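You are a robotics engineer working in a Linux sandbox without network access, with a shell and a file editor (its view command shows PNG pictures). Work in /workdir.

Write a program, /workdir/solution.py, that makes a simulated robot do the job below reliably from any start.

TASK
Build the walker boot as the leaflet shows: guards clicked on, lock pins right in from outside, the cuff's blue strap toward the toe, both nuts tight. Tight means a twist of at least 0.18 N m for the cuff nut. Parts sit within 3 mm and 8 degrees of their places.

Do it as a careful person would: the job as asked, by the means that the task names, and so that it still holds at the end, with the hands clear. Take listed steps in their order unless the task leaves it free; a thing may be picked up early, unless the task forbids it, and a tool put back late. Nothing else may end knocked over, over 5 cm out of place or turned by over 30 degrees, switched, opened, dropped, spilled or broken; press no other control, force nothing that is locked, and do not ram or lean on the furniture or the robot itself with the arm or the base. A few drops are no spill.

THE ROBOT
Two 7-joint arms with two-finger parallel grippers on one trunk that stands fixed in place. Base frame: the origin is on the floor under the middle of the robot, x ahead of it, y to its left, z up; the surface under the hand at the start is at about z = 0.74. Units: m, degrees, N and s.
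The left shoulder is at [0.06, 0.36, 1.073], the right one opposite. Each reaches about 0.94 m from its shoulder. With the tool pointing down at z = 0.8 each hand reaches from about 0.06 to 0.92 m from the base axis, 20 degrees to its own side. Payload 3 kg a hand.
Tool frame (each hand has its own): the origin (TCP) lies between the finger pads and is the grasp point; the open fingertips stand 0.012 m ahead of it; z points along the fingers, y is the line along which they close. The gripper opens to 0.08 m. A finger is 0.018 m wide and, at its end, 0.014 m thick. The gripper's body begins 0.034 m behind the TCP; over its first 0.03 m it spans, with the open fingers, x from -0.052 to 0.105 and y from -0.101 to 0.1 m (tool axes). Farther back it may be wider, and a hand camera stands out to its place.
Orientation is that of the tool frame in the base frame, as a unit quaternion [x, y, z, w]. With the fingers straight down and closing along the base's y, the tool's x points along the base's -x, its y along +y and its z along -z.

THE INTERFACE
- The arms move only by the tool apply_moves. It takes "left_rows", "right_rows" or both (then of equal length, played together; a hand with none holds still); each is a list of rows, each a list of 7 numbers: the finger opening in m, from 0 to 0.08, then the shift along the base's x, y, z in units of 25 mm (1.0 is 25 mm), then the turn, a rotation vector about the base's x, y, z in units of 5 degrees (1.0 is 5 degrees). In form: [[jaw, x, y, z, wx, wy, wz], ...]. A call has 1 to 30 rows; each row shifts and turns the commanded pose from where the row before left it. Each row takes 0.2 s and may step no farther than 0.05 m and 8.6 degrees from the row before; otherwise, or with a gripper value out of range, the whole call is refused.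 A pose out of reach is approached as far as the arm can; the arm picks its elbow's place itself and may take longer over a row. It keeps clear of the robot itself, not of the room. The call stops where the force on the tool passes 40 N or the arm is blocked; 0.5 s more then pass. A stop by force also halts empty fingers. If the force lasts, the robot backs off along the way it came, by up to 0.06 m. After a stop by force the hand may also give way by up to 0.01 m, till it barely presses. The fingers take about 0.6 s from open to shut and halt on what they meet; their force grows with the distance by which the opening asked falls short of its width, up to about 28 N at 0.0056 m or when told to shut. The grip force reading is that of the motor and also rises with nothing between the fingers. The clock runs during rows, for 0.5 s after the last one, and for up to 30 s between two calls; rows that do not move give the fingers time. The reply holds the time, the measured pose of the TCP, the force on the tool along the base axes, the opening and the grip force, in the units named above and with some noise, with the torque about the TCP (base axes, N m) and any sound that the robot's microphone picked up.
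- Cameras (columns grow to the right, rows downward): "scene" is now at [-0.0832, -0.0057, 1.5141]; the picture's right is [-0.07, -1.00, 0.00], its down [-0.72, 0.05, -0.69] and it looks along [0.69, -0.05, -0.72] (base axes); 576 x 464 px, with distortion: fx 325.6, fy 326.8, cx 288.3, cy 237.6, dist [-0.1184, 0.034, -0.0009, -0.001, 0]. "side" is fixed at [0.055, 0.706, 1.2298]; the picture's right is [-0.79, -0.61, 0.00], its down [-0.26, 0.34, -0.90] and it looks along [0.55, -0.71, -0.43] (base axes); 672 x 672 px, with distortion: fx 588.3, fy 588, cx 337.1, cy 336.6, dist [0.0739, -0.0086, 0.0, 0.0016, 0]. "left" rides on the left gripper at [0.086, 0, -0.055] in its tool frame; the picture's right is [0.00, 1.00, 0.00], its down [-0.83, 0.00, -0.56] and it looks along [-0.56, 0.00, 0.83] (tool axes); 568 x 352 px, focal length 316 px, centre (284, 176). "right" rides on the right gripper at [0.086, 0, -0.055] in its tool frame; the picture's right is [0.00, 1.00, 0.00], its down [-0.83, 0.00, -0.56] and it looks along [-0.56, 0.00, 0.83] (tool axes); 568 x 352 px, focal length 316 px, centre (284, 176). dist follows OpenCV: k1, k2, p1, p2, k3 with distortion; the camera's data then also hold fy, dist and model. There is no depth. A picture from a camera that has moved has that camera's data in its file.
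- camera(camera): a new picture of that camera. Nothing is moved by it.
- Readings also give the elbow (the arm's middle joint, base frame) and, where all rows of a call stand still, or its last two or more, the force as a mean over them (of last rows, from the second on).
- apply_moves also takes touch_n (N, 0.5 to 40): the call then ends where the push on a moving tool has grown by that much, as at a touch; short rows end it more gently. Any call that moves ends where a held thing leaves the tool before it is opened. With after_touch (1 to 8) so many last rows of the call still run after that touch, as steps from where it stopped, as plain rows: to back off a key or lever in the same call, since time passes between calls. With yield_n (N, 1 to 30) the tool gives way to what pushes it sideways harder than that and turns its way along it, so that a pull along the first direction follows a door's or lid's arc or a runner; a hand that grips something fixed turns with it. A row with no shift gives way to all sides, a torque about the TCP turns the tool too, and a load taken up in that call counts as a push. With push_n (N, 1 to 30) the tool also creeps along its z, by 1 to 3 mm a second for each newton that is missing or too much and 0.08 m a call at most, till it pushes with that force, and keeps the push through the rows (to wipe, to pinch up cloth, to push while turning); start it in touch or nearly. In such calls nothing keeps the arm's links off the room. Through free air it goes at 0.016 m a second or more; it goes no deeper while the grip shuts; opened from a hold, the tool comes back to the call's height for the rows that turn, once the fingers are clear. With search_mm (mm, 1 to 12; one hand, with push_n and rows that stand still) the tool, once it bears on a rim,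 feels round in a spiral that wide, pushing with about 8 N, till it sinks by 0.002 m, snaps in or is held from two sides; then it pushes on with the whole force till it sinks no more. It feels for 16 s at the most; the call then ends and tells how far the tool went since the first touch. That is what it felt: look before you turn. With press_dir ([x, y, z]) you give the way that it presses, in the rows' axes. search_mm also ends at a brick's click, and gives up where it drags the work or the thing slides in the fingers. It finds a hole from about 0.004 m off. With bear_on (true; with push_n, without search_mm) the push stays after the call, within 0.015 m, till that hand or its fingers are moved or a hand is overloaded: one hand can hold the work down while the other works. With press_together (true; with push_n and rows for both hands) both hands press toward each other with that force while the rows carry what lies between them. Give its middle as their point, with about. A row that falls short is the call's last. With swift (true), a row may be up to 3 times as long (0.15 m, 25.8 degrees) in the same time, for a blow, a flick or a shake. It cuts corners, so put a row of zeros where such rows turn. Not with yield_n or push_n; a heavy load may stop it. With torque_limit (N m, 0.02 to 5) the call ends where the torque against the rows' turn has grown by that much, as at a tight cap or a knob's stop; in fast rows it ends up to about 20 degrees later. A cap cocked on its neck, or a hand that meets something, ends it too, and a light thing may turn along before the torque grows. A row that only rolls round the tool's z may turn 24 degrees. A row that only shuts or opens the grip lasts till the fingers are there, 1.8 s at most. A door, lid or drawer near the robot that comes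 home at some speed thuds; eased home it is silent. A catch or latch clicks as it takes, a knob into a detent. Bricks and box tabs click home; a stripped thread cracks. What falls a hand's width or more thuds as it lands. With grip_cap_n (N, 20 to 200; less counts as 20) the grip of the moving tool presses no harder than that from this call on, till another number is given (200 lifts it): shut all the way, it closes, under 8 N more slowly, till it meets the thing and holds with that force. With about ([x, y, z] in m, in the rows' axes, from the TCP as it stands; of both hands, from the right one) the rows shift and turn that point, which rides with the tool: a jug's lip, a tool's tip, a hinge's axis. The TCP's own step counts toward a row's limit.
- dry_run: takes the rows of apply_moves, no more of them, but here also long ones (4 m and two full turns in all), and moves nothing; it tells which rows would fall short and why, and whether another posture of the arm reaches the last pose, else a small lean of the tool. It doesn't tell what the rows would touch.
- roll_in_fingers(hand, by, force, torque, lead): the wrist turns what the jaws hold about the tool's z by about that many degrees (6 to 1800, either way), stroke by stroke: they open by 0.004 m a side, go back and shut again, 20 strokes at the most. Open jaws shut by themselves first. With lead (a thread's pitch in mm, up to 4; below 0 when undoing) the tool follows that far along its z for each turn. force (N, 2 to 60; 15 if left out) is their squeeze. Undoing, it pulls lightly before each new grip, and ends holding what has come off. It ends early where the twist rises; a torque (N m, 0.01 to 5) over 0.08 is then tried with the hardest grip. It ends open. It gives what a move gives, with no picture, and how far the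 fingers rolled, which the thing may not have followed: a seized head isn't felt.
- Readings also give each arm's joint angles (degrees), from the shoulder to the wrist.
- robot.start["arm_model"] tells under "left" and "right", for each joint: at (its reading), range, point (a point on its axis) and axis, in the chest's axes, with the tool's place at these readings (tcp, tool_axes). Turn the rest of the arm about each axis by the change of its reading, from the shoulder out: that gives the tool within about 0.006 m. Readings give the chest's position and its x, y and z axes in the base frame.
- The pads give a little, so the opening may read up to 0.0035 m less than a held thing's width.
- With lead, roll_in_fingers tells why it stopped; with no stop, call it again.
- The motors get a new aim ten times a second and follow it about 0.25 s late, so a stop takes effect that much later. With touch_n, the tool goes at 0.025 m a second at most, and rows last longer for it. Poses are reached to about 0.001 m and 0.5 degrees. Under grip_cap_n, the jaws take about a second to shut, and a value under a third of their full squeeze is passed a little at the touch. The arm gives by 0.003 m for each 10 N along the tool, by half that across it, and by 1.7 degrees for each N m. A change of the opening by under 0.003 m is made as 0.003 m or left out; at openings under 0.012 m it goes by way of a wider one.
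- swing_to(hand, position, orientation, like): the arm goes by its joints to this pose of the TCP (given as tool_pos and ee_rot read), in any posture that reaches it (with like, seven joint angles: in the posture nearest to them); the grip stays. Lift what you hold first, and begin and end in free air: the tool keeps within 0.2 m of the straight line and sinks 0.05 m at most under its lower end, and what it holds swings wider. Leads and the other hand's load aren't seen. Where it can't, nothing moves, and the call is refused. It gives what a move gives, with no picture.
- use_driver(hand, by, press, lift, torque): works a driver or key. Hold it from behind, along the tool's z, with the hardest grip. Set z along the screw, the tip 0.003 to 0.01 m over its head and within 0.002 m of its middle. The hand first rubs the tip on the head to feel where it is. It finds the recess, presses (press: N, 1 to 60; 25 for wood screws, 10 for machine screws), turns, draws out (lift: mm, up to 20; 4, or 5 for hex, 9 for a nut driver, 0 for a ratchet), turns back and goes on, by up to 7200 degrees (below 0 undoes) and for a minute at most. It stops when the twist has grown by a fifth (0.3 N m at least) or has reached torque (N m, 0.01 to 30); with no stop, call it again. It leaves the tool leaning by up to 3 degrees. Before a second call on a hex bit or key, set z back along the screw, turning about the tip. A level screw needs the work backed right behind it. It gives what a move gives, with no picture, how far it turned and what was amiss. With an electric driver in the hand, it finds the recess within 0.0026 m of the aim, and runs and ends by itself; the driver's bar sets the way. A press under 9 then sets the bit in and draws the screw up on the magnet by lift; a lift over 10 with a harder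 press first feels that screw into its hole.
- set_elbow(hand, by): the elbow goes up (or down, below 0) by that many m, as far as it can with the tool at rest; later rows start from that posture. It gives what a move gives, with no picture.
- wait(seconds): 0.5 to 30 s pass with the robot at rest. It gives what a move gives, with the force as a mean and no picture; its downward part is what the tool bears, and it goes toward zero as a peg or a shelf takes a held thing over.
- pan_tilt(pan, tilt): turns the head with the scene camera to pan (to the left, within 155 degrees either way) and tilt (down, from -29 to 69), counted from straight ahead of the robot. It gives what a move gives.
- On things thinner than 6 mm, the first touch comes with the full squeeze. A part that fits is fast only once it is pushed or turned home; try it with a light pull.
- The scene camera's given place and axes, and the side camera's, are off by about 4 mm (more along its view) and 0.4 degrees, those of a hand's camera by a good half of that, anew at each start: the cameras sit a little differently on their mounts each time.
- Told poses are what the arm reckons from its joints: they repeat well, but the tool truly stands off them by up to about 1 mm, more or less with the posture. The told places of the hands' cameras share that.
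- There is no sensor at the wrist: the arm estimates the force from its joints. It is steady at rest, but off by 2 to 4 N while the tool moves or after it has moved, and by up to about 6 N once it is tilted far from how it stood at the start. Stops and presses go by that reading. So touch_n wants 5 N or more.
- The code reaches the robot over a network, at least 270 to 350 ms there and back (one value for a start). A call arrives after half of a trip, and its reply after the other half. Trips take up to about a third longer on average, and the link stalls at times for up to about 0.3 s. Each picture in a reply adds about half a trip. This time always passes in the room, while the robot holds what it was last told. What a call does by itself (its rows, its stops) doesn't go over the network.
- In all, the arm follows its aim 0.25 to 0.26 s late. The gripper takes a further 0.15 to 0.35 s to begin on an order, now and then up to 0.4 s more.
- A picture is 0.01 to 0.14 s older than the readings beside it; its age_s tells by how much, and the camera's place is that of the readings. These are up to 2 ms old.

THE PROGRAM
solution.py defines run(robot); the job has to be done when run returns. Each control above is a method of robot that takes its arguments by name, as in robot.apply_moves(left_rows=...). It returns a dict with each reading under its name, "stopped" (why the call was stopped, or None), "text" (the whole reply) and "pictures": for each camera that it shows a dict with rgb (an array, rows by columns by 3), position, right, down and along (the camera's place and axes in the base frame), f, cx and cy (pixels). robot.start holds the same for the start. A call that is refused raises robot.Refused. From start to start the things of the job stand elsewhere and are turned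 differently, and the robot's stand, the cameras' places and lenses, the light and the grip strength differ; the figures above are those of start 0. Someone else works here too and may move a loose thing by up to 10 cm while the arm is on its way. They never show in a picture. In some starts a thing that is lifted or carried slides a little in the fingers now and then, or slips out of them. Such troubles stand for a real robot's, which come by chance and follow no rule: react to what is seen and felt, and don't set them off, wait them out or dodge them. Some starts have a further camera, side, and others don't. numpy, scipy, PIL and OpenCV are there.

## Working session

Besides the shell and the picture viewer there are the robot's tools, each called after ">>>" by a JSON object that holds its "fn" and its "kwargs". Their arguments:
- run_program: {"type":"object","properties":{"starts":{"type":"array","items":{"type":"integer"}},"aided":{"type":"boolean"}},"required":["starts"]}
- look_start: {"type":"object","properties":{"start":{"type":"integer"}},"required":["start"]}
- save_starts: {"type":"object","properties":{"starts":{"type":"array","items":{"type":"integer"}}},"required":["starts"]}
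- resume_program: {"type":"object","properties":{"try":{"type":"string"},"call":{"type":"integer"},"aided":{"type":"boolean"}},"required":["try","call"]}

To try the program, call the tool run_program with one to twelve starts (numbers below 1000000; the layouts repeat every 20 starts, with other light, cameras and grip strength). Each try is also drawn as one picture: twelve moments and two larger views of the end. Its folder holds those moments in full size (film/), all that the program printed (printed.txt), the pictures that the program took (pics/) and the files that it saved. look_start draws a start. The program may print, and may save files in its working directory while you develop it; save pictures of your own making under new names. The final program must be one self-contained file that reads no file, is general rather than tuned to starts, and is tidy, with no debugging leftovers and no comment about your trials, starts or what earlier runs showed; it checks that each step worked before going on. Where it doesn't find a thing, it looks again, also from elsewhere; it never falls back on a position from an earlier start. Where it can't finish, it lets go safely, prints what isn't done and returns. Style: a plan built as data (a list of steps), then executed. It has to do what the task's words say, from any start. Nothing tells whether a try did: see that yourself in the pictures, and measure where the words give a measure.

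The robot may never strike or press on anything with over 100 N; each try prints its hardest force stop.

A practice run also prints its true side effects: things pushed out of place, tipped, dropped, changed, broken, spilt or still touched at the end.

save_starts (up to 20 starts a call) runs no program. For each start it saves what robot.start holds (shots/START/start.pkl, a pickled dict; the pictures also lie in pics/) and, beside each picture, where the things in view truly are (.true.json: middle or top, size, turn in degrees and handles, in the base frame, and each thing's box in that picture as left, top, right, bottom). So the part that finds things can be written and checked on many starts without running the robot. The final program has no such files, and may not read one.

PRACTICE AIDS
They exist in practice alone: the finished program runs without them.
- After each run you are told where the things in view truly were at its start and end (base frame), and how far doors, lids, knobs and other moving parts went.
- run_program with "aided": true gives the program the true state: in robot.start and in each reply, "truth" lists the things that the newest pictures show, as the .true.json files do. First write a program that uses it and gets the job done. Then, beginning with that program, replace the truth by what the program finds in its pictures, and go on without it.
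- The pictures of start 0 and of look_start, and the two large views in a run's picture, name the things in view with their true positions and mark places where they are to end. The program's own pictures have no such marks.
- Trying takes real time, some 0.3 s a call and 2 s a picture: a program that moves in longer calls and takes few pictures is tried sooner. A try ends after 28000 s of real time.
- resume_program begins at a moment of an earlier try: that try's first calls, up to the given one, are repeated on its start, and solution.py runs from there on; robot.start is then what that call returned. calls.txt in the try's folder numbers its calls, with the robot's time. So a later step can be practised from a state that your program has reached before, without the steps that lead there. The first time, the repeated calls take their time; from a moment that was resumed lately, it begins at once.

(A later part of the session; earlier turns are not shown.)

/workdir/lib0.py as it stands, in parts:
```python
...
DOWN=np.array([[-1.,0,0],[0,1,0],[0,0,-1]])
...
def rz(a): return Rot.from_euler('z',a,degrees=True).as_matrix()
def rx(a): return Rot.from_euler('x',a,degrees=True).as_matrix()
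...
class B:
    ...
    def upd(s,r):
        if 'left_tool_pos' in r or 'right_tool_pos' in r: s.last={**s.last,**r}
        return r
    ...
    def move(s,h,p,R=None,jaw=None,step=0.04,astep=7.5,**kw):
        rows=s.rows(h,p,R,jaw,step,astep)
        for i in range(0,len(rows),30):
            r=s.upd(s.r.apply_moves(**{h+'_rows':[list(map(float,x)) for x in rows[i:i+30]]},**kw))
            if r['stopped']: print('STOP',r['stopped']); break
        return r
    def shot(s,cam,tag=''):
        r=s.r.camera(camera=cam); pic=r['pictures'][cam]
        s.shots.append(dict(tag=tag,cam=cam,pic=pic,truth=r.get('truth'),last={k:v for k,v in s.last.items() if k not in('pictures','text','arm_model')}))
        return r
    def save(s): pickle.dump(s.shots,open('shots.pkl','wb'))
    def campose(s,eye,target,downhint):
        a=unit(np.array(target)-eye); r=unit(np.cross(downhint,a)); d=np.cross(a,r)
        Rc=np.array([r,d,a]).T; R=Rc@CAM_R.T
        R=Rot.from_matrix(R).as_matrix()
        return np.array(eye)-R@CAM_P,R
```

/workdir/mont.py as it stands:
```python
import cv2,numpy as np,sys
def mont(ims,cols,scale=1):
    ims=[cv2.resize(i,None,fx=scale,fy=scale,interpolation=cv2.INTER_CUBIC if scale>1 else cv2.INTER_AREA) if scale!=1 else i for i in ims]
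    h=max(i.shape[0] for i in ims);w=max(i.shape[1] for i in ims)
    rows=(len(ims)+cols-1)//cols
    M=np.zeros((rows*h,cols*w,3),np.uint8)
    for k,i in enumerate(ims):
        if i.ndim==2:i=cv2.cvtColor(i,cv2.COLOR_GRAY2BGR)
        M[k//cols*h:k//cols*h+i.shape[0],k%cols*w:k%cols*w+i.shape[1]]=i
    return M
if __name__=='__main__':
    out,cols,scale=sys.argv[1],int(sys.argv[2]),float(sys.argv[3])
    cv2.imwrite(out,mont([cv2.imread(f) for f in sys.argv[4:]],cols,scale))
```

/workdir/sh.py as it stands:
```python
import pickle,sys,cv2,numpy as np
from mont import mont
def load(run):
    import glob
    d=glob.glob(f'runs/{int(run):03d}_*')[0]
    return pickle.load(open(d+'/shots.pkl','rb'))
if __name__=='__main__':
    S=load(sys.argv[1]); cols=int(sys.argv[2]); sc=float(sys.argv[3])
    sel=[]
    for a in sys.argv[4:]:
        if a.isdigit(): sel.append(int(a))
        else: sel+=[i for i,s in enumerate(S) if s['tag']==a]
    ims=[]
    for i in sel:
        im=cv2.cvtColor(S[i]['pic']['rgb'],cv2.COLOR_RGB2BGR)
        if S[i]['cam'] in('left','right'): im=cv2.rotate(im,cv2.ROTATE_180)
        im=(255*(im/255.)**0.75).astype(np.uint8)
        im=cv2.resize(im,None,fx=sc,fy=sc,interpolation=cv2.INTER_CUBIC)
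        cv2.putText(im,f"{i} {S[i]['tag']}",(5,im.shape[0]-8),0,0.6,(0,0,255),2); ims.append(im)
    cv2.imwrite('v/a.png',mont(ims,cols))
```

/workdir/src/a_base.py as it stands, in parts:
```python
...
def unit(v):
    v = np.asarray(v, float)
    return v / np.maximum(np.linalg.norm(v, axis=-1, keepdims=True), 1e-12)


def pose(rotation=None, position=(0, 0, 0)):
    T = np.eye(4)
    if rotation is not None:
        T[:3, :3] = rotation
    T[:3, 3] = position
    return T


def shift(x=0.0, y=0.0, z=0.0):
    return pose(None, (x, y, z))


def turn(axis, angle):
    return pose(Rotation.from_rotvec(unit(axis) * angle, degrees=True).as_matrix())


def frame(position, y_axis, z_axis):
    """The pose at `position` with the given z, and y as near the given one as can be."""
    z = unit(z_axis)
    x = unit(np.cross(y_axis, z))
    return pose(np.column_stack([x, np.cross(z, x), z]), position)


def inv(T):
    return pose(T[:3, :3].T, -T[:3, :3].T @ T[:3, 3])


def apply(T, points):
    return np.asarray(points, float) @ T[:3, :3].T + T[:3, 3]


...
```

View /workdir/v/a.png

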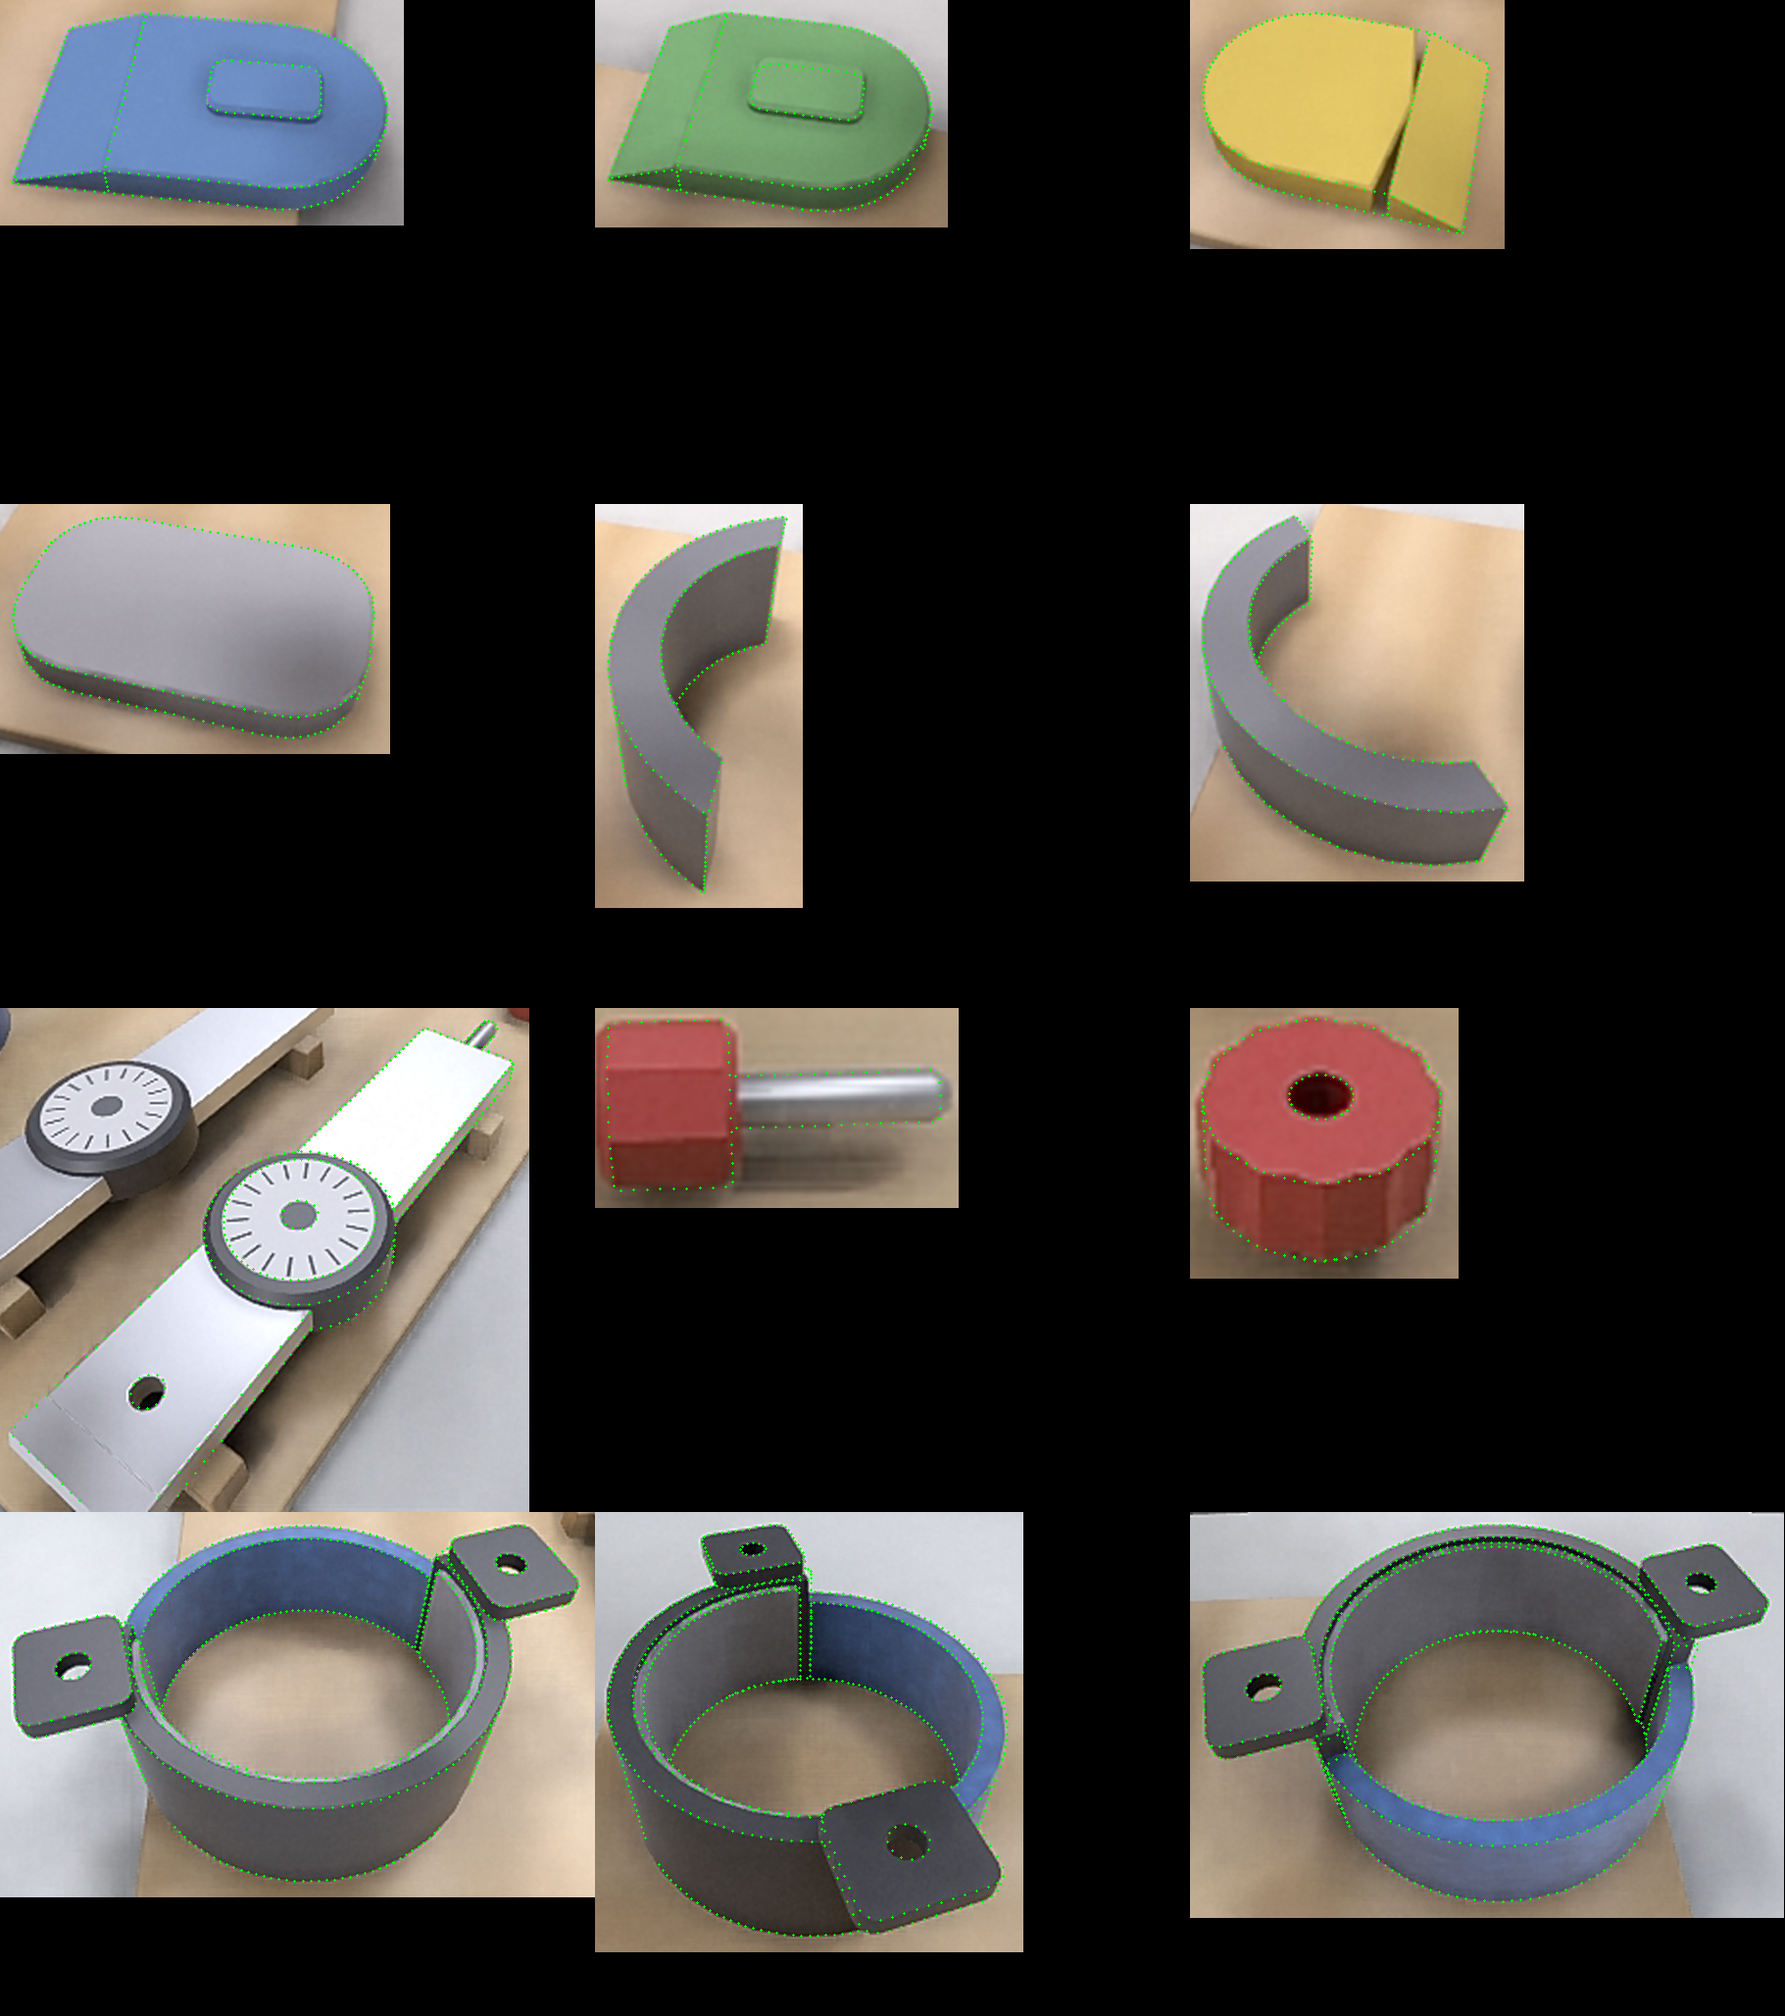

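```bash
cd /workdir
cat > src/e_arm.py <<'E'
# ---------------------------------------------------------------- the arms' joints

class Arm:
    """Kinematics of one arm; every method takes many postures at once."""
    REST = np.array([0.0, 0.0, 0.0, 120.0, 0.0, 60.0, -45.0])
    STIFF = np.array([0.2, 0.5, 1.5, 0.0, 0.3, 0.2, 0.02])

    def __init__(self, model, chest):
        self.at, self.range = np.array(model["at"]), np.array(model["range"])
        self.points = apply(chest, np.array(model["point"]) * 1000)
        self.axes = unit(np.array(model["axis"]) @ chest[:3, :3].T)
        self.tool = chest @ frame(np.array(model["tcp"]) * 1000, *model["tool_axes"][1:])

    def forward(self, q):
        """The tool's poses, and a point and the axis of each joint."""
        T = np.tile(np.eye(4), (len(q), 1, 1))
        points, axes = np.zeros((len(q), 7, 3)), np.zeros((len(q), 7, 3))
        for j, (point, axis) in enumerate(zip(self.points, self.axes)):
            points[:, j], axes[:, j] = T[:, :3, :3] @ point + T[:, :3, 3], T[:, :3, :3] @ axis
            a = np.radians(q[:, j] - self.at[j])[:, None, None]
            K = np.cross(np.eye(3), axis)
            step = np.tile(np.eye(4), (len(q), 1, 1))
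            step[:, :3, :3] += np.sin(a) * K + (1 - np.cos(a)) * (K @ K)
            step[:, :3, 3] = point - step[:, :3, :3] @ point
            T = T @ step
        return T @ self.tool, points, axes

    def strain(self, q):
        """How awkward postures are, and the slope of that."""
        low = np.maximum(0, 1 - (q - self.range[:, 0]) / 30)
        high = np.maximum(0, 1 - (self.range[:, 1] - q) / 30)
        off = (q - self.REST) / 60
        value = (self.STIFF * off ** 2 + 3 * (low ** 2 + high ** 2)).sum(1)
        return value, 2 * self.STIFF * off / 60 + 6 * (high - low) / 30

    def solve(self, targets, seeds=None, rounds=50):
        """Easy postures for the tool poses and their strain, which is infinite out of reach."""
        targets = np.asarray(targets)
        if seeds is None:
            tries = [self.solve(targets, self.REST + [0, 0, 0, 0, 0, 0, roll], rounds) for roll in (-90, 90)]
            better = tries[0][1] <= tries[1][1]
            return np.where(better[:, None], tries[0][0], tries[1][0]), np.minimum(tries[0][1], tries[1][1])
        q = np.array(np.broadcast_to(seeds, (len(targets), 7)))
        for k in range(rounds + 1):
            T, points, axes = self.forward(q)
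            miss = np.hstack([(targets[:, :3, 3] - T[:, :3, 3]) / 300,
                              Rotation.from_matrix(targets[:, :3, :3] @ T[:, :3, :3].transpose(0, 2, 1)).as_rotvec()])
            if k == rounds:
                break
            J = np.concatenate([np.cross(axes, T[:, None, :3, 3] - points) / 300, axes], 2).transpose(0, 2, 1)
            back = J.transpose(0, 2, 1) @ np.linalg.inv(J @ J.transpose(0, 2, 1) + 0.002 * np.eye(6))
            ease = -np.radians(150 * self.strain(q)[1])[..., None] * (k < rounds - 6)
            step = np.degrees(back @ (miss[..., None] - J @ ease) + ease)[..., 0]
            step /= np.maximum(1, np.abs(step).max(1, keepdims=True) / 20)
            q = np.clip(q + step, self.range[:, 0] + 5, self.range[:, 1] - 5)
        reached = (np.linalg.norm(miss, axis=1) < 0.004) & (q[:, 3] > 42)
        return q, np.where(reached, self.strain(q)[0], np.inf)


E
cat > ex3.py <<'E'
def run(robot):
    b=B(robot); st=robot.start
    chest=frame(np.array(st['chest position'])*1000,*st['chest axes'][1:])
    arms={h:Arm(st['arm_model'][h],chest) for h in('left','right')}
    def swing(h,p,R):
        q,c=arms[h].solve([pose(R,np.array(p)*1000)]); t0=b.last['time_s']
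        try: r=b.upd(robot.swing_to(hand=h,position=list(map(float,p)),orientation=list(map(float,Rot.from_matrix(R).as_quat())),like=list(map(float,q[0]))))
        except robot.Refused as e: print('refused',e,q,c); return
        print(h,q[0].round(0),c,r[h+'_joint angles'],round(r['time_s']-t0,1),r['stopped'],(np.array(r[h+'_tool_pos'])-p)*1000)
    P=np.array([0.5,-0.12,0.95])
    swing('right',P,DOWN)
    swing('left',*b.campose(P+[0,0.33,0.04],P+[0,0,0.04],np.array([0,0,1.])))
    b.shot('left','side')
    swing('right',P,rz(90)@DOWN); b.shot('left','back')
    swing('right',P,rz(-90)@DOWN); b.shot('left','front')
    b.move('right',P,rz(-90)@DOWN,jaw=0.056);b.move('right',P,rz(-90)@DOWN,jaw=0.056)
    swing('left',*b.campose(P+[0,0.19,0.01],P+[0,0,0.01],np.array([0,0,1.])))
    b.shot('left','front')
    swing('right',P,rz(90)@DOWN); b.shot('left','back')
    b.move('right',P+[0,0,0.05],jaw=0.0);b.move('right',P+[0,0,0.05],jaw=0.0)
    swing('left',*b.campose(P+[0,0.33,0.12],P+[0,0,0.12],np.array([0,0,1.])))
    swing('right',P+[0,0,0.05],rz(-90)@rx(0)@DOWN); b.shot('right','own')
    swing('right',P+[0,0,0.12],rx(70)@DOWN); b.shot('left','tip')
    b.save()
E
cat src/a_base.py src/e_arm.py lib0.py ex3.py > solution.py
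```

```text
(no output)
```

>>> {"fn": "run_program", "kwargs": {"starts": [0]}}

```text
start 0: the program ran to its end; ended at 47 s after 20 calls; force stops 0; side effects: none; picture: runs/005_start0/film.png
truly, at the start (base frame, m): boot sole middle [0.627, -0.055, 0.773], turned -75.0 degrees; long heel wedge middle [0.518, -0.408, 0.755], turned -106.0 degrees; middle heel wedge middle [0.529, -0.51, 0.755], turned 53.0 degrees; short heel wedge middle [0.548, -0.313, 0.753], turned -88.0 degrees; forefoot cushion middle [0.68, -0.307, 0.753], turned -88.0 degrees; calf cuff middle [0.675, 0.314, 0.77], turned -96.0 degrees; boot upright middle [0.498, 0.316, 0.764], turned -33.0 degrees; lock pin middle [0.484, 0.176, 0.757], turned -96.0 degrees; boot upright middle [0.566, 0.309, 0.764], turned -33.0 degrees; lock pin middle [0.552, 0.17, 0.757], turned -96.0 degrees; toe guard middle [0.722, -0.446, 0.761], turned -88.0 degrees; heel guard middle [0.645, -0.448, 0.768], turned -88.0 degrees; cuff nut middle [0.636, 0.191, 0.757], turned 174.0 degrees; cuff nut middle [0.69, 0.185, 0.757], turned 174.0 degrees; boot left board middle [0.598, 0.27, 0.75], turned -96.0 degrees; boot right board middle [0.618, -0.401, 0.744], turned -88.0 degrees
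truly, at the end (base frame, m): boot sole middle [0.627, -0.055, 0.773], turned -75.0 degrees; long heel wedge middle [0.518, -0.408, 0.755], turned -106.0 degrees; middle heel wedge middle [0.529, -0.51, 0.755], turned 53.0 degrees; short heel wedge middle [0.548, -0.313, 0.753], turned -88.0 degrees; forefoot cushion middle [0.68, -0.307, 0.753], turned -88.0 degrees; calf cuff middle [0.675, 0.314, 0.77], turned -96.0 degrees; boot upright middle [0.498, 0.316, 0.764], turned -33.0 degrees; lock pin middle [0.484, 0.176, 0.757], turned -96.0 degrees; boot upright middle [0.566, 0.309, 0.764], turned -33.0 degrees; lock pin middle [0.552, 0.17, 0.757], turned -96.0 degrees; toe guard middle [0.722, -0.446, 0.761], turned -88.0 degrees; heel guard middle [0.645, -0.448, 0.768], turned -88.0 degrees; cuff nut middle [0.636, 0.191, 0.757], turned 174.0 degrees; cuff nut middle [0.69, 0.185, 0.757], turned 174.0 degrees; boot left board middle [0.598, 0.27, 0.75], turned -96.0 degrees; boot right board middle [0.618, -0.401, 0.744], turned -88.0 degrees
right [ 37.  14.   6. 149.  -1.  15.  44.] [0.3674] [19.2, 2.2, 9.4, 135.6, -0.7, 42.3, 29.2] 1.3 None [ 0.   0.3 -0.3]
left [ 159.   26. -159.  127.  159.  -28. -204.] [inf] [80.0, -14.4, -62.1, 141.5, 63.1, 46.1, -119.7] 4.3 None [-0.3    -0.3801  0.1653]
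right [  21.   12.   23.  152.   -9.    9. -204.] [inf] [-71.7, -91.9, 78.2, 128.6, 84.1, 100.5, -110.6] 4.9 None [ 0.2 -0.3 -0.6]
right [ 26.  12.  14. 152.   3.  11. 114.] [inf] [32.0, 2.1, -3.4, 135.6, 0.2, 42.3, 118.4] 7.3 None [0.2 0.1 0.2]
left [ 159.   53.    8.  138.  159.  -28. -204.] [inf] [92.3, 11.9, -61.6, 130.6, 91.3, 52.9, -124.2] 1.8 None [ 0.1    -0.1801 -0.0347]
right [  21.   12.   23.  152.   -9.    9. -204.] [inf] [-71.6, -92.1, 78.2, 128.5, 84.1, 100.5, -110.6] 7.0 None [ 0.5  0.2 -0.1]
left [ 159.   28. -159.  101.  159.  -28. -204.] [inf] [70.9, -23.6, -51.1, 139.4, 49.8, 46.3, -103.5] 2.0 None [-0.2    -0.1801  0.0653]
right [ -5.  -2.  47. 144.   6.  35. 114.] [inf] [-17.4, -3.8, 45.8, 133.0, 3.6, 49.8, 115.9] 6.3 None [ 0.4  0.3 -0.2]
right [  92.   -2.  -75.  145.  159.  -28. -204.] [inf] [-8.1, -7.5, 17.3, 140.4, 82.6, 71.5, -40.3] 5.3 None [ 0.2 -0.1 -0.4]
```

```bash
cd /workdir; sed -i '/^def unit/d' lib0.py; cat > hv.py <<'E'
from core import *
from sh import load
from mont import mont
S=load(5); ims=[]
def rv(s,axis,lev,xr,zr,sc):
    pic=s['pic']; T=pose(Rotation.from_quat(s['last']['right_ee_rot']).as_matrix(),np.array(s['last']['right_tool_pos'])*1000)
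    A,Bz=np.meshgrid(np.arange(*xr,1/sc),np.arange(*zr,1/sc)); P=np.zeros(A.shape+(3,)); P[...,axis]=A; P[...,1-axis]=lev; P[...,2]=Bz
    q=apply(inv(frame(pic['position']*1000,pic['down'],pic['along']))@T,P); uv=(pic['f']*q[...,:2]/q[...,2:]+[283.5,175.5]).astype(np.float32)
    im=cv2.remap(cv2.cvtColor(pic['rgb'],cv2.COLOR_RGB2BGR),uv[...,0],uv[...,1],cv2.INTER_CUBIC); o=im.copy(); g=20 if sc<4 else 10
    for x in range(xr[0],xr[1],g): u=int((x-xr[0])*sc); cv2.line(o,(u,0),(u,9999),(0,0,255)); cv2.putText(im,str(x),(u+1,10),0,.35,(255,0,0))
    for z in range(zr[0],zr[1],g): v=int((z-zr[0])*sc); cv2.line(o,(0,v),(9999,v),(0,0,255)); cv2.putText(im,str(z),(0,v-1),0,.35,(255,0,0))
    return cv2.addWeighted(im,.7,o,.3,0)
cv2.imwrite('v/a.png',mont([rv(S[0],0,0,(-120,140),(-200,40),3),rv(S[1],1,0,(-140,140),(-200,40),3),rv(S[4],1,0,(-70,70),(-70,30),6),cv2.resize(cv2.cvtColor(S[6]['pic']['rgb'],cv2.COLOR_RGB2BGR),None,fx=1.45,fy=1.45)],2))
E
python3 hv.py
```

```text
(no output)
```

View /workdir/v/a.png

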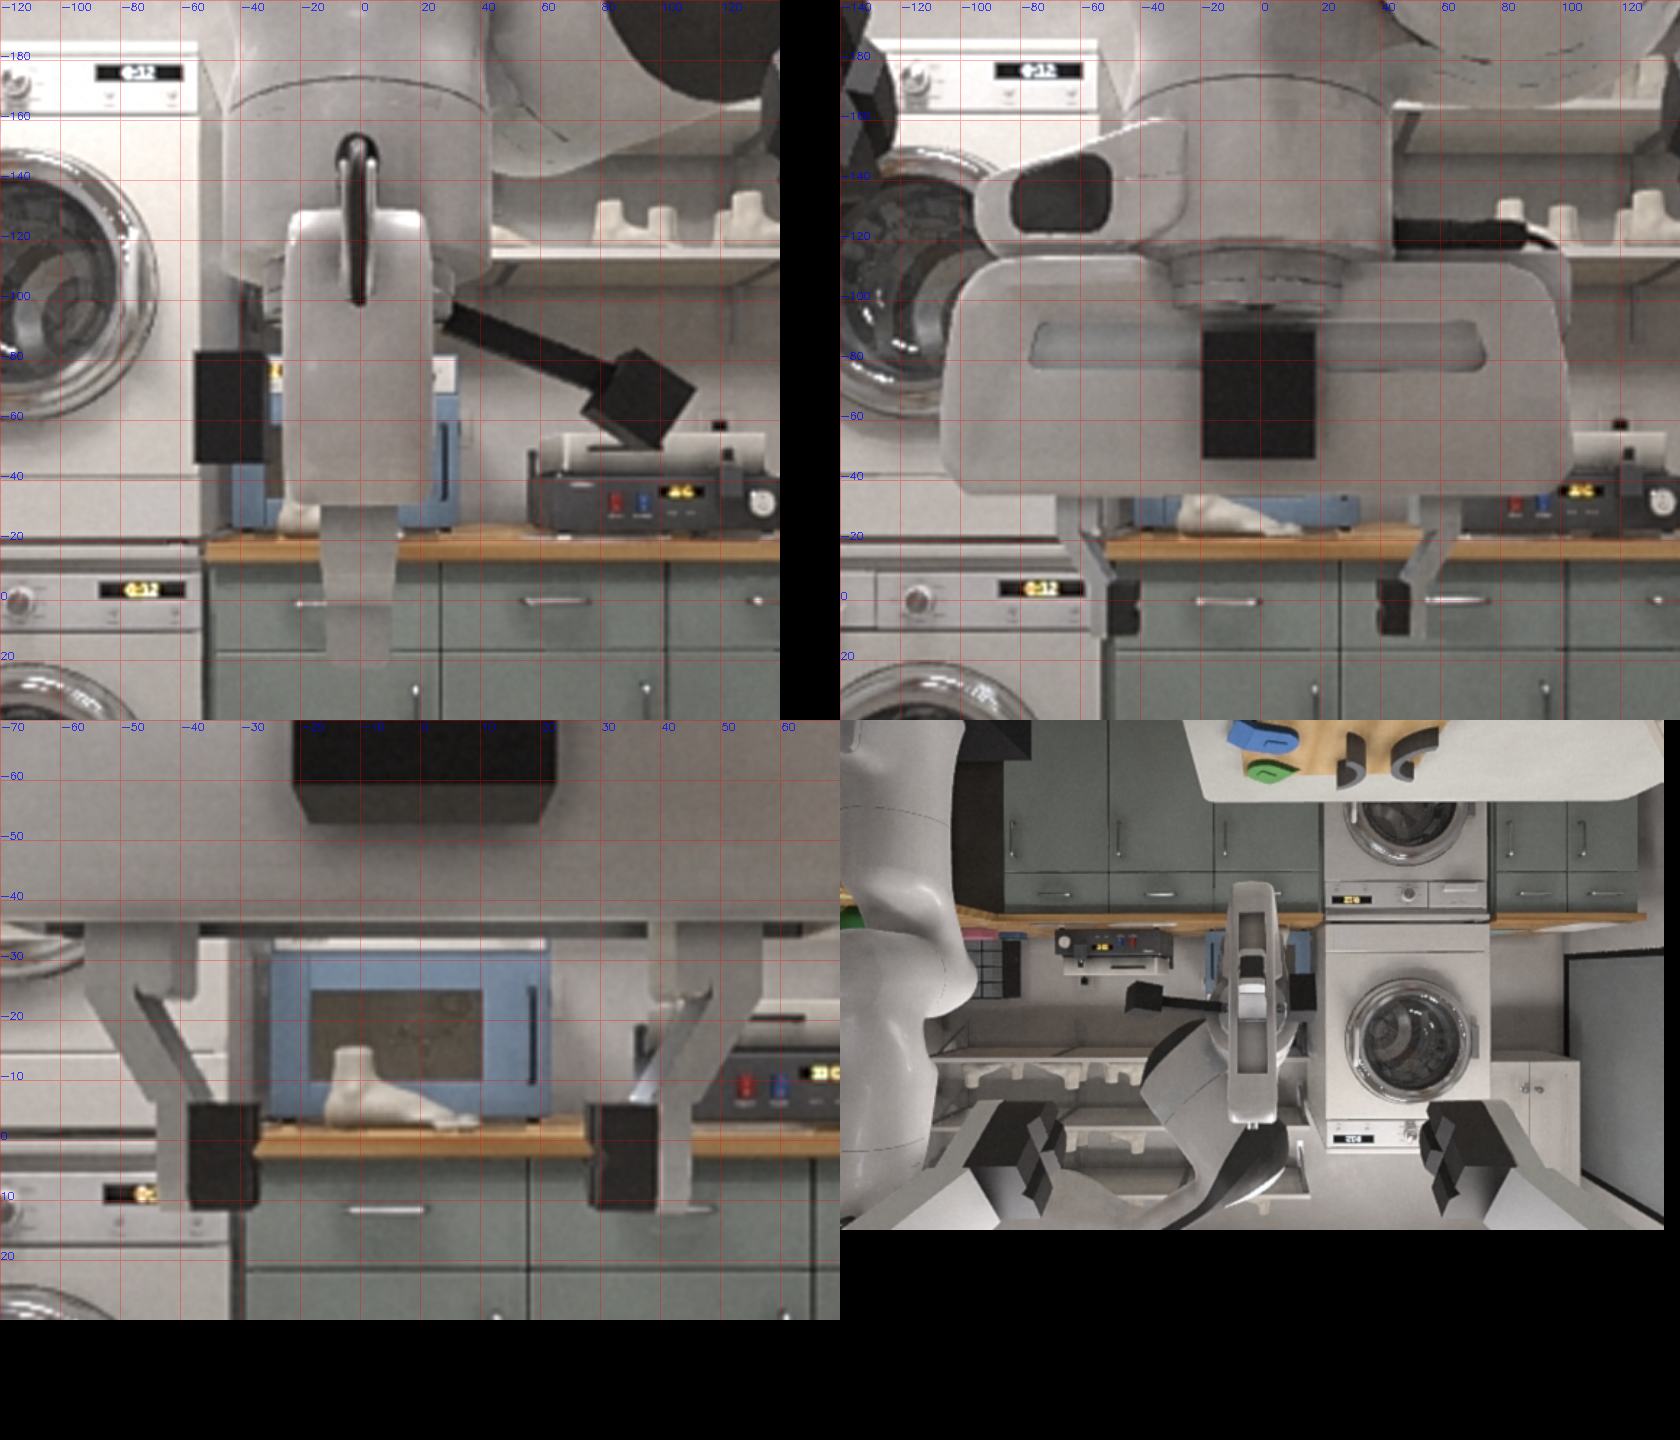

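```bash
cd /workdir
cat > ex4.py <<'E'
def run(robot):
    b=B(robot); st=robot.start
    chest=frame(np.array(st['chest position'])*1000,*st['chest axes'][1:])
    arms={h:Arm(st['arm_model'][h],chest) for h in('left','right')}
    def swing(h,T):
        q,c=arms[h].solve([T]); t0=b.last['time_s']
        r=b.upd(robot.swing_to(hand=h,position=list(map(float,T[:3,3]/1000)),orientation=list(map(float,Rot.from_matrix(T[:3,:3]).as_quat())),like=list(map(float,q[0]))))
        print(h,q[0].round(0),c,r[h+'_joint angles'],round(r['time_s']-t0,1),r['stopped'],(np.array(r[h+'_tool_pos'])*1000-T[:3,3]))
    S=shift(465.9,-82.9,740)@turn(Z,-88.8)
    def now(): p,R=b.pose('right'); return inv(S)@pose(R,p*1000)
    def rep(tag,r): print(tag,now()[:3,3].round(2),'F',r['right_force'],'w',r['right_grip_width'],r['right_finger_force'],r['time_s'],r['stopped'],[k for k in r if k not in st and k!='truth'])
    def go(T,jaw=None,**kw):
        T=S@T; return b.move('right',T[:3,3]/1000,T[:3,:3],jaw,**kw)
    def rows(rr,**kw): return b.upd(robot.apply_moves(right_rows=rr,**kw))
    G=lambda x,y,z:frame((x,y,z),-X,-Z)
    swing('right',S@G(0,78,110))
    for i in range(2): rep('zero',rows([[.08,0,0,0,0,0,0]]))
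    for i in range(3): rep('step .2',rows([[.08,0,0,-.2/25,0,0,0]]))
    for i in range(2): rep('go',go(G(0,78,100)))
    for w in(.056,.060,.066):
        rep('jaw',rows([[w,0,0,0,0,0,0]])); b.jaw['right']=w
        rep('go',go(G(0,78,88)))
        r=go(G(0,78,42),touch_n=5); rep('touch',r)
        if w==.056: print(r['text'])
        rep('zero',rows([[w,0,0,0,0,0,0]]*2))
        rep('go',go(G(0,78,100)))
    rep('jaw',rows([[0,0,0,0,0,0,0]])); b.jaw['right']=0
    rep('go',go(G(0,0,55)))
    r=go(G(0,0,30),touch_n=5); rep('touch top',r)
    for i in range(4): rep('step 1',rows([[0,0,0,-1/25,0,0,0],[0]*7,[0]*7]))
    rep('zero',rows([[0]*7]*3))
    rep('zero',rows([[0]*7]*3))
    rep('go',go(G(0,0,55)))
    r=rows([[0]*7]*10,push_n=20); rep('push',r); print(r['text'].split('\n')[:2])
    rep('zero',rows([[0]*7]*3))
    rep('go',go(G(0,0,100)))
    rep('go',go(G(100,78,100)))
    rep('go',go(G(100,78,75)))
    r=go(G(70,78,75),touch_n=12); rep('side',r)
    rep('zero',rows([[0]*7]*3))
    rep('go',go(G(100,78,100)))
    for T in [G(0,0,200),shift(-60,78,140)@turn(Y,45)@G(0,0,0),shift(60,78,140)@turn(Z,90)@G(0,0,0)]: swing('right',S@T)
E
cat src/a_base.py src/e_arm.py lib0.py ex4.py > solution.py
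```

```text
(no output)
```

>>> {"fn": "run_program", "kwargs": {"starts": [14]}}

```text
start 14: the program ran to its end; ended at 64 s after 44 calls; force stops 0; side effects: none; picture: runs/006_start14/film.png
truly, at the start (base frame, m): boot sole middle [0.467, -0.083, 0.773], turned -89.0 degrees; long heel wedge middle [0.36, -0.349, 0.755], turned 98.0 degrees; middle heel wedge middle [0.419, -0.473, 0.755], turned 95.0 degrees; short heel wedge middle [0.398, -0.255, 0.753], turned -90.0 degrees; forefoot cushion middle [0.53, -0.253, 0.753], turned -90.0 degrees; calf cuff middle [0.535, 0.367, 0.77], turned 18.0 degrees; boot upright middle [0.343, 0.325, 0.764], turned -28.0 degrees; lock pin middle [0.35, 0.186, 0.757], turned -87.0 degrees; boot upright middle [0.411, 0.329, 0.764], turned -28.0 degrees; lock pin middle [0.418, 0.189, 0.757], turned -87.0 degrees; toe guard middle [0.581, -0.369, 0.761], turned 128.0 degrees; heel guard middle [0.491, -0.393, 0.768], turned -90.0 degrees; cuff nut middle [0.497, 0.222, 0.757], turned -177.0 degrees; cuff nut middle [0.552, 0.225, 0.757], turned -177.0 degrees; boot leaflet middle [0.764, -0.07, 0.873], turned -83.0 degrees; boot right board middle [0.465, -0.345, 0.744], turned -90.0 degrees
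truly, at the end (base frame, m): boot sole middle [0.466, -0.076, 0.773], turned -87.0 degrees; long heel wedge middle [0.36, -0.349, 0.755], turned 98.0 degrees; middle heel wedge middle [0.419, -0.473, 0.755], turned 95.0 degrees; short heel wedge middle [0.398, -0.255, 0.753], turned -90.0 degrees; forefoot cushion middle [0.53, -0.253, 0.753], turned -90.0 degrees; calf cuff middle [0.535, 0.367, 0.77], turned 18.0 degrees; boot upright middle [0.343, 0.325, 0.764], turned -28.0 degrees; lock pin middle [0.35, 0.186, 0.757], turned -87.0 degrees; boot upright middle [0.411, 0.329, 0.764], turned -28.0 degrees; lock pin middle [0.418, 0.189, 0.757], turned -87.0 degrees; toe guard middle [0.581, -0.369, 0.761], turned 128.0 degrees; heel guard middle [0.491, -0.393, 0.768], turned -90.0 degrees; cuff nut middle [0.497, 0.222, 0.757], turned -177.0 degrees; cuff nut middle [0.552, 0.225, 0.757], turned -177.0 degrees; boot leaflet middle [0.764, -0.07, 0.873], turned -83.0 degrees; boot right board middle [0.465, -0.345, 0.744], turned -90.0 degrees
3, 0.7, 3.4] w 0.0 20.7 35.9 None ['left_mean force', 'right_mean force', "right joints allow a turn about the tool's z of"]
step 1 [ 0.  0. 40.] F [-0.6, 0.0, 5.8] w 0.0 20.7 37.3 None ['left_mean force', 'right_mean force', "right joints allow a turn about the tool's z of"]
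step 1 [ 0.  0. 40.] F [-1.6, -0.6, 8.2] w 0.0 20.6 38.6 None ['left_mean force', 'right_mean force', "right joints allow a turn about the tool's z of"]
step 1 [ 0.  0. 40.] F [-2.4, -1.2, 10.8] w 0.0 20.7 40.0 None ['left_mean force', 'right_mean force', "right joints allow a turn about the tool's z of"]
zero [ 0.  0. 40.] F [-2.3, -1.2, 10.8] w 0.0 20.3 41.4 None ['left_mean force', 'right_mean force', "right joints allow a turn about the tool's z of"]
zero [ 0.  0. 40.] F [-2.4, -1.1, 10.8] w 0.0 21.9 42.8 None ['left_mean force', 'right_mean force', "right joints allow a turn about the tool's z of"]
go [ 0.59 -0.31 51.5 ] F [-1.2, 1.8, -2.4] w 0.0 21.2 43.9 None ["right joints allow a turn about the tool's z of"]
push [ 0.41  0.29 39.9 ] F [-7.0, -3.8, 20.6] w 0.0 21.1 46.7 None ['left_mean force', 'right_mean force', "right joints allow a turn about the tool's z of"]
['time_s: 46.7', 'left_tool_pos: [0.5306, 0.3424, 1.0911]']
zero [ 0.41  0.29 39.9 ] F [-6.9, -3.8, 20.5] w 0.0 20.5 48.1 None ['left_mean force', 'right_mean force', "right joints allow a turn about the tool's z of"]
go [-0.21 -0.6  91.7 ] F [-0.4, 0.0, -1.6] w 0.0 21.1 49.3 None ["right joints allow a turn about the tool's z of"]
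go [ 99.96  78.12 100.6 ] F [-0.7, 1.3, -1.3] w 0.0 21.1 50.9 None ["right joints allow a turn about the tool's z of"]
go [99.97 78.72 75.3 ] F [-1.8, 1.3, -0.9] w 0.0 20.6 51.8 None ["right joints allow a turn about the tool's z of"]
side [70.75 77.94 75.5 ] F [1.0, -3.8, 0.3] w 0.0 21.0 53.8 None ["right joints allow a turn about the tool's z of"]
zero [70.75 77.94 75.5 ] F [1.1, -4.1, 0.2] w 0.0 20.8 55.2 None ['left_mean force', 'right_mean force', "right joints allow a turn about the tool's z of"]
go [99.05 77.94 99.2 ] F [0.0, 1.0, -2.0] w 0.0 20.8 56.3 None ["right joints allow a turn about the tool's z of"]
right [ 30.   2.   5. 138.  -0.  40.  33.] [0.114] [27.3, 1.8, 7.0, 137.8, -0.3, 40.6, 33.3] 1.7 None [-0.4  0.2  0.4]
right [ 23.  22.   7. 125.  77.  38. -38.] [0.6328] [22.5, 21.5, 6.9, 124.6, 76.5, 37.5, -38.1] 2.8 None [-0.2263  0.4797  0.2   ]
right [ 21.  15.   3. 131.  -1.  34. -66.] [0.0983] [21.2, 14.7, 2.9, 131.0, -1.1, 34.6, -66.4] 2.9 None [-0.1394 -0.3467  0.1   ]
```

```bash
cd /workdir; cat runs/006*/printed.txt | grep -v '^left_\|^chest\|^head' | cut -c1-220
```

```text
right [ 27.  22.   3. 126.  -2.  33.  30.] [0.1835] [26.4, 21.8, 3.3, 125.7, -2.3, 32.5, 30.4] 2.2 None [ 0.3171 -0.6335 -0.2   ]
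zero [  0.64  78.3  109.8 ] F [-1.4, 0.9, -0.4] w 0.08 0.0 3.9 None ['left_mean force', 'right_mean force', "right joints allow a turn about the tool's z of"]
zero [  0.64  78.3  109.8 ] F [-1.3, 0.8, -0.3] w 0.08 0.0 4.9 None ['left_mean force', 'right_mean force', "right joints allow a turn about the tool's z of"]
step .2 [ -0.56  78.23 109.8 ] F [-1.2, 0.6, -0.5] w 0.08 0.0 5.9 None ["right joints allow a turn about the tool's z of"]
step .2 [ -0.46  78.23 109.8 ] F [-1.3, 0.5, -0.5] w 0.08 0.0 6.9 None ["right joints allow a turn about the tool's z of"]
step .2 [ -0.46  78.23 109.8 ] F [-1.3, 0.6, -0.6] w 0.08 0.0 7.9 None ["right joints allow a turn about the tool's z of"]
go [ 0.83 77.6  99.2 ] F [-0.2, 1.5, -0.4] w 0.08 0.1 8.8 None ["right joints allow a turn about the tool's z of"]
go [ -0.17  77.72 100.4 ] F [0.2, 1.3, 0.2] w 0.08 0.1 9.8 None ["right joints allow a turn about the tool's z of"]
jaw [ -0.26  78.12 100.4 ] F [-0.5, 1.8, 1.2] w 0.0561 0.0 11.2 None ['left_mean force', 'right_mean force', "right joints allow a turn about the tool's z of"]
go [ 0.64 78.4  88.3 ] F [-1.0, 2.1, -0.6] w 0.0561 0.0 12.2 None ["right joints allow a turn about the tool's z of"]
STOP stopped in row 2 (right hand): the force on the tool changed by as much as was asked; the commanded pose now lies on the row's line, as far along as the tool got
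touch [ 0.13 78.01 57.7 ] F [-0.5, -0.9, 1.3] w 0.0556 0.2 14.5 stopped in row 2 (right hand): the force on the tool changed by as much as was asked; the commanded pose now lies on the row's line, as far along as the too
time_s: 14.5
right_tool_pos: [0.5439, -0.0814, 0.7977]
right_ee_rot: [-0.013, 1.0, 0.001, 0.0]
right_force: [-0.5, -0.9, 1.3]
right_wrist_torque: [0.07, -0.14, 0.08]
right_grip_width: 0.0556
right_finger_force: 0.2
right_joint angles: [26.7, 28.7, 3.0, 124.6, -3.0, 26.7, 30.5]
right_elbow: [0.258, -0.255, 1.3101]
right joints allow a turn about the tool's z of: [130.0, -280.0]
stopped in row 2 (right hand): the force on the tool changed by as much as was asked; the commanded pose now lies on the row's line, as far along as the tool got
zero [ 0.13 78.01 57.7 ] F [-0.2, -0.7, 1.2] w 0.0556 0.1 15.7 None ['left_mean force', 'right_mean force', "right joints allow a turn about the tool's z of"]
go [-0.18 77.52 99.6 ] F [0.7, 1.2, -2.7] w 0.0561 0.1 16.9 None ["right joints allow a turn about the tool's z of"]
jaw [-0.37 77.72 99.7 ] F [0.5, 1.1, -2.3] w 0.0601 0.2 18.3 None ['left_mean force', 'right_mean force', "right joints allow a turn about the tool's z of"]
go [-0.48 77.53 88.  ] F [-0.5, 0.4, -1.7] w 0.0601 0.1 19.4 None ["right joints allow a turn about the tool's z of"]
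STOP stopped in row 2 (right hand): the force on the tool changed by as much as was asked; the commanded pose now lies on the row's line, as far along as the tool got
touch [-0.45 78.73 60.3 ] F [-2.1, -0.1, 0.6] w 0.0601 0.2 21.7 stopped in row 2 (right hand): the force on the tool changed by as much as was asked; the commanded pose now lies on the row's line, as far along as the too
zero [-0.45 78.73 60.4 ] F [-1.9, -0.1, 0.4] w 0.0601 0.1 22.9 None ['left_mean force', 'right_mean force', "right joints allow a turn about the tool's z of"]
go [ 1.42 77.19 99.3 ] F [-0.4, 0.6, -1.9] w 0.0601 0.0 23.9 None ["right joints allow a turn about the tool's z of"]
jaw [ 1.42 77.29 99.7 ] F [-0.4, 0.9, -2.2] w 0.0659 0.1 25.0 None ['left_mean force', 'right_mean force', "right joints allow a turn about the tool's z of"]
go [-1.37 77.95 88.2 ] F [0.0, 0.1, -1.3] w 0.0659 0.1 26.0 None ["right joints allow a turn about the tool's z of"]
STOP stopped in row 1 (right hand): the force on the tool changed by as much as was asked; the commanded pose now lies on the row's line, as far along as the tool got
touch [-1.06 78.44 78.3 ] F [0.1, 0.0, -0.4] w 0.0659 0.0 27.6 stopped in row 1 (right hand): the force on the tool changed by as much as was asked; the commanded pose now lies on the row's line, as far along as the tool
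zero [-1.06 78.34 78.3 ] F [0.1, 0.1, -0.8] w 0.0659 0.0 28.8 None ['left_mean force', 'right_mean force', "right joints allow a turn about the tool's z of"]
go [ 0.92 77.5  99.7 ] F [0.2, 2.0, -0.4] w 0.0659 0.1 29.8 None ["right joints allow a turn about the tool's z of"]
jaw [ 0.53 77.61 99.7 ] F [0.2, 2.2, -0.5] w 0.0 20.9 31.3 None ['left_mean force', 'right_mean force', "right joints allow a turn about the tool's z of"]
go [ 0.1  0.2 54.9] F [-2.3, 0.9, -1.9] w 0.0 20.6 32.7 None ["right joints allow a turn about the tool's z of"]
STOP stopped in row 1 (right hand): the force on the tool changed by as much as was asked; the commanded pose now lies on the row's line, as far along as the tool got
touch top [ 0.62  0.89 40.1 ] F [0.8, 0.8, -0.2] w 0.0 21.4 34.5 stopped in row 1 (right hand): the force on the tool changed by as much as was asked; the commanded pose now lies on the row's line, as far along as the to
step 1 [ 0.  0. 40.] F [0.3, 0.7, 3.4] w 0.0 20.7 35.9 None ['left_mean force', 'right_mean force', "right joints allow a turn about the tool's z of"]
step 1 [ 0.  0. 40.] F [-0.6, 0.0, 5.8] w 0.0 20.7 37.3 None ['left_mean force', 'right_mean force', "right joints allow a turn about the tool's z of"]
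step 1 [ 0.  0. 40.] F [-1.6, -0.6, 8.2] w 0.0 20.6 38.6 None ['left_mean force', 'right_mean force', "right joints allow a turn about the tool's z of"]
step 1 [ 0.  0. 40.] F [-2.4, -1.2, 10.8] w 0.0 20.7 40.0 None ['left_mean force', 'right_mean force', "right joints allow a turn about the tool's z of"]
zero [ 0.  0. 40.] F [-2.3, -1.2, 10.8] w 0.0 20.3 41.4 None ['left_mean force', 'right_mean force', "right joints allow a turn about the tool's z of"]
zero [ 0.  0. 40.] F [-2.4, -1.1, 10.8] w 0.0 21.9 42.8 None ['left_mean force', 'right_mean force', "right joints allow a turn about the tool's z of"]
go [ 0.59 -0.31 51.5 ] F [-1.2, 1.8, -2.4] w 0.0 21.2 43.9 None ["right joints allow a turn about the tool's z of"]
push [ 0.41  0.29 39.9 ] F [-7.0, -3.8, 20.6] w 0.0 21.1 46.7 None ['left_mean force', 'right_mean force', "right joints allow a turn about the tool's z of"]
['time_s: 46.7', 'left_tool_pos: [0.5306, 0.3424, 1.0911]']
zero [ 0.41  0.29 39.9 ] F [-6.9, -3.8, 20.5] w 0.0 20.5 48.1 None ['left_mean force', 'right_mean force', "right joints allow a turn about the tool's z of"]
go [-0.21 -0.6  91.7 ] F [-0.4, 0.0, -1.6] w 0.0 21.1 49.3 None ["right joints allow a turn about the tool's z of"]
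go [ 99.96  78.12 100.6 ] F [-0.7, 1.3, -1.3] w 0.0 21.1 50.9 None ["right joints allow a turn about the tool's z of"]
go [99.97 78.72 75.3 ] F [-1.8, 1.3, -0.9] w 0.0 20.6 51.8 None ["right joints allow a turn about the tool's z of"]
side [70.75 77.94 75.5 ] F [1.0, -3.8, 0.3] w 0.0 21.0 53.8 None ["right joints allow a turn about the tool's z of"]
zero [70.75 77.94 75.5 ] F [1.1, -4.1, 0.2] w 0.0 20.8 55.2 None ['left_mean force', 'right_mean force', "right joints allow a turn about the tool's z of"]
go [99.05 77.94 99.2 ] F [0.0, 1.0, -2.0] w 0.0 20.8 56.3 None ["right joints allow a turn about the tool's z of"]
right [ 30.   2.   5. 138.  -0.  40.  33.] [0.114] [27.3, 1.8, 7.0, 137.8, -0.3, 40.6, 33.3] 1.7 None [-0.4  0.2  0.4]
right [ 23.  22.   7. 125.  77.  38. -38.] [0.6328] [22.5, 21.5, 6.9, 124.6, 76.5, 37.5, -38.1] 2.8 None [-0.2263  0.4797  0.2   ]
right [ 21.  15.   3. 131.  -1.  34. -66.] [0.0983] [21.2, 14.7, 2.9, 131.0, -1.1, 34.6, -66.4] 2.9 None [-0.1394 -0.3467  0.1   ]
```

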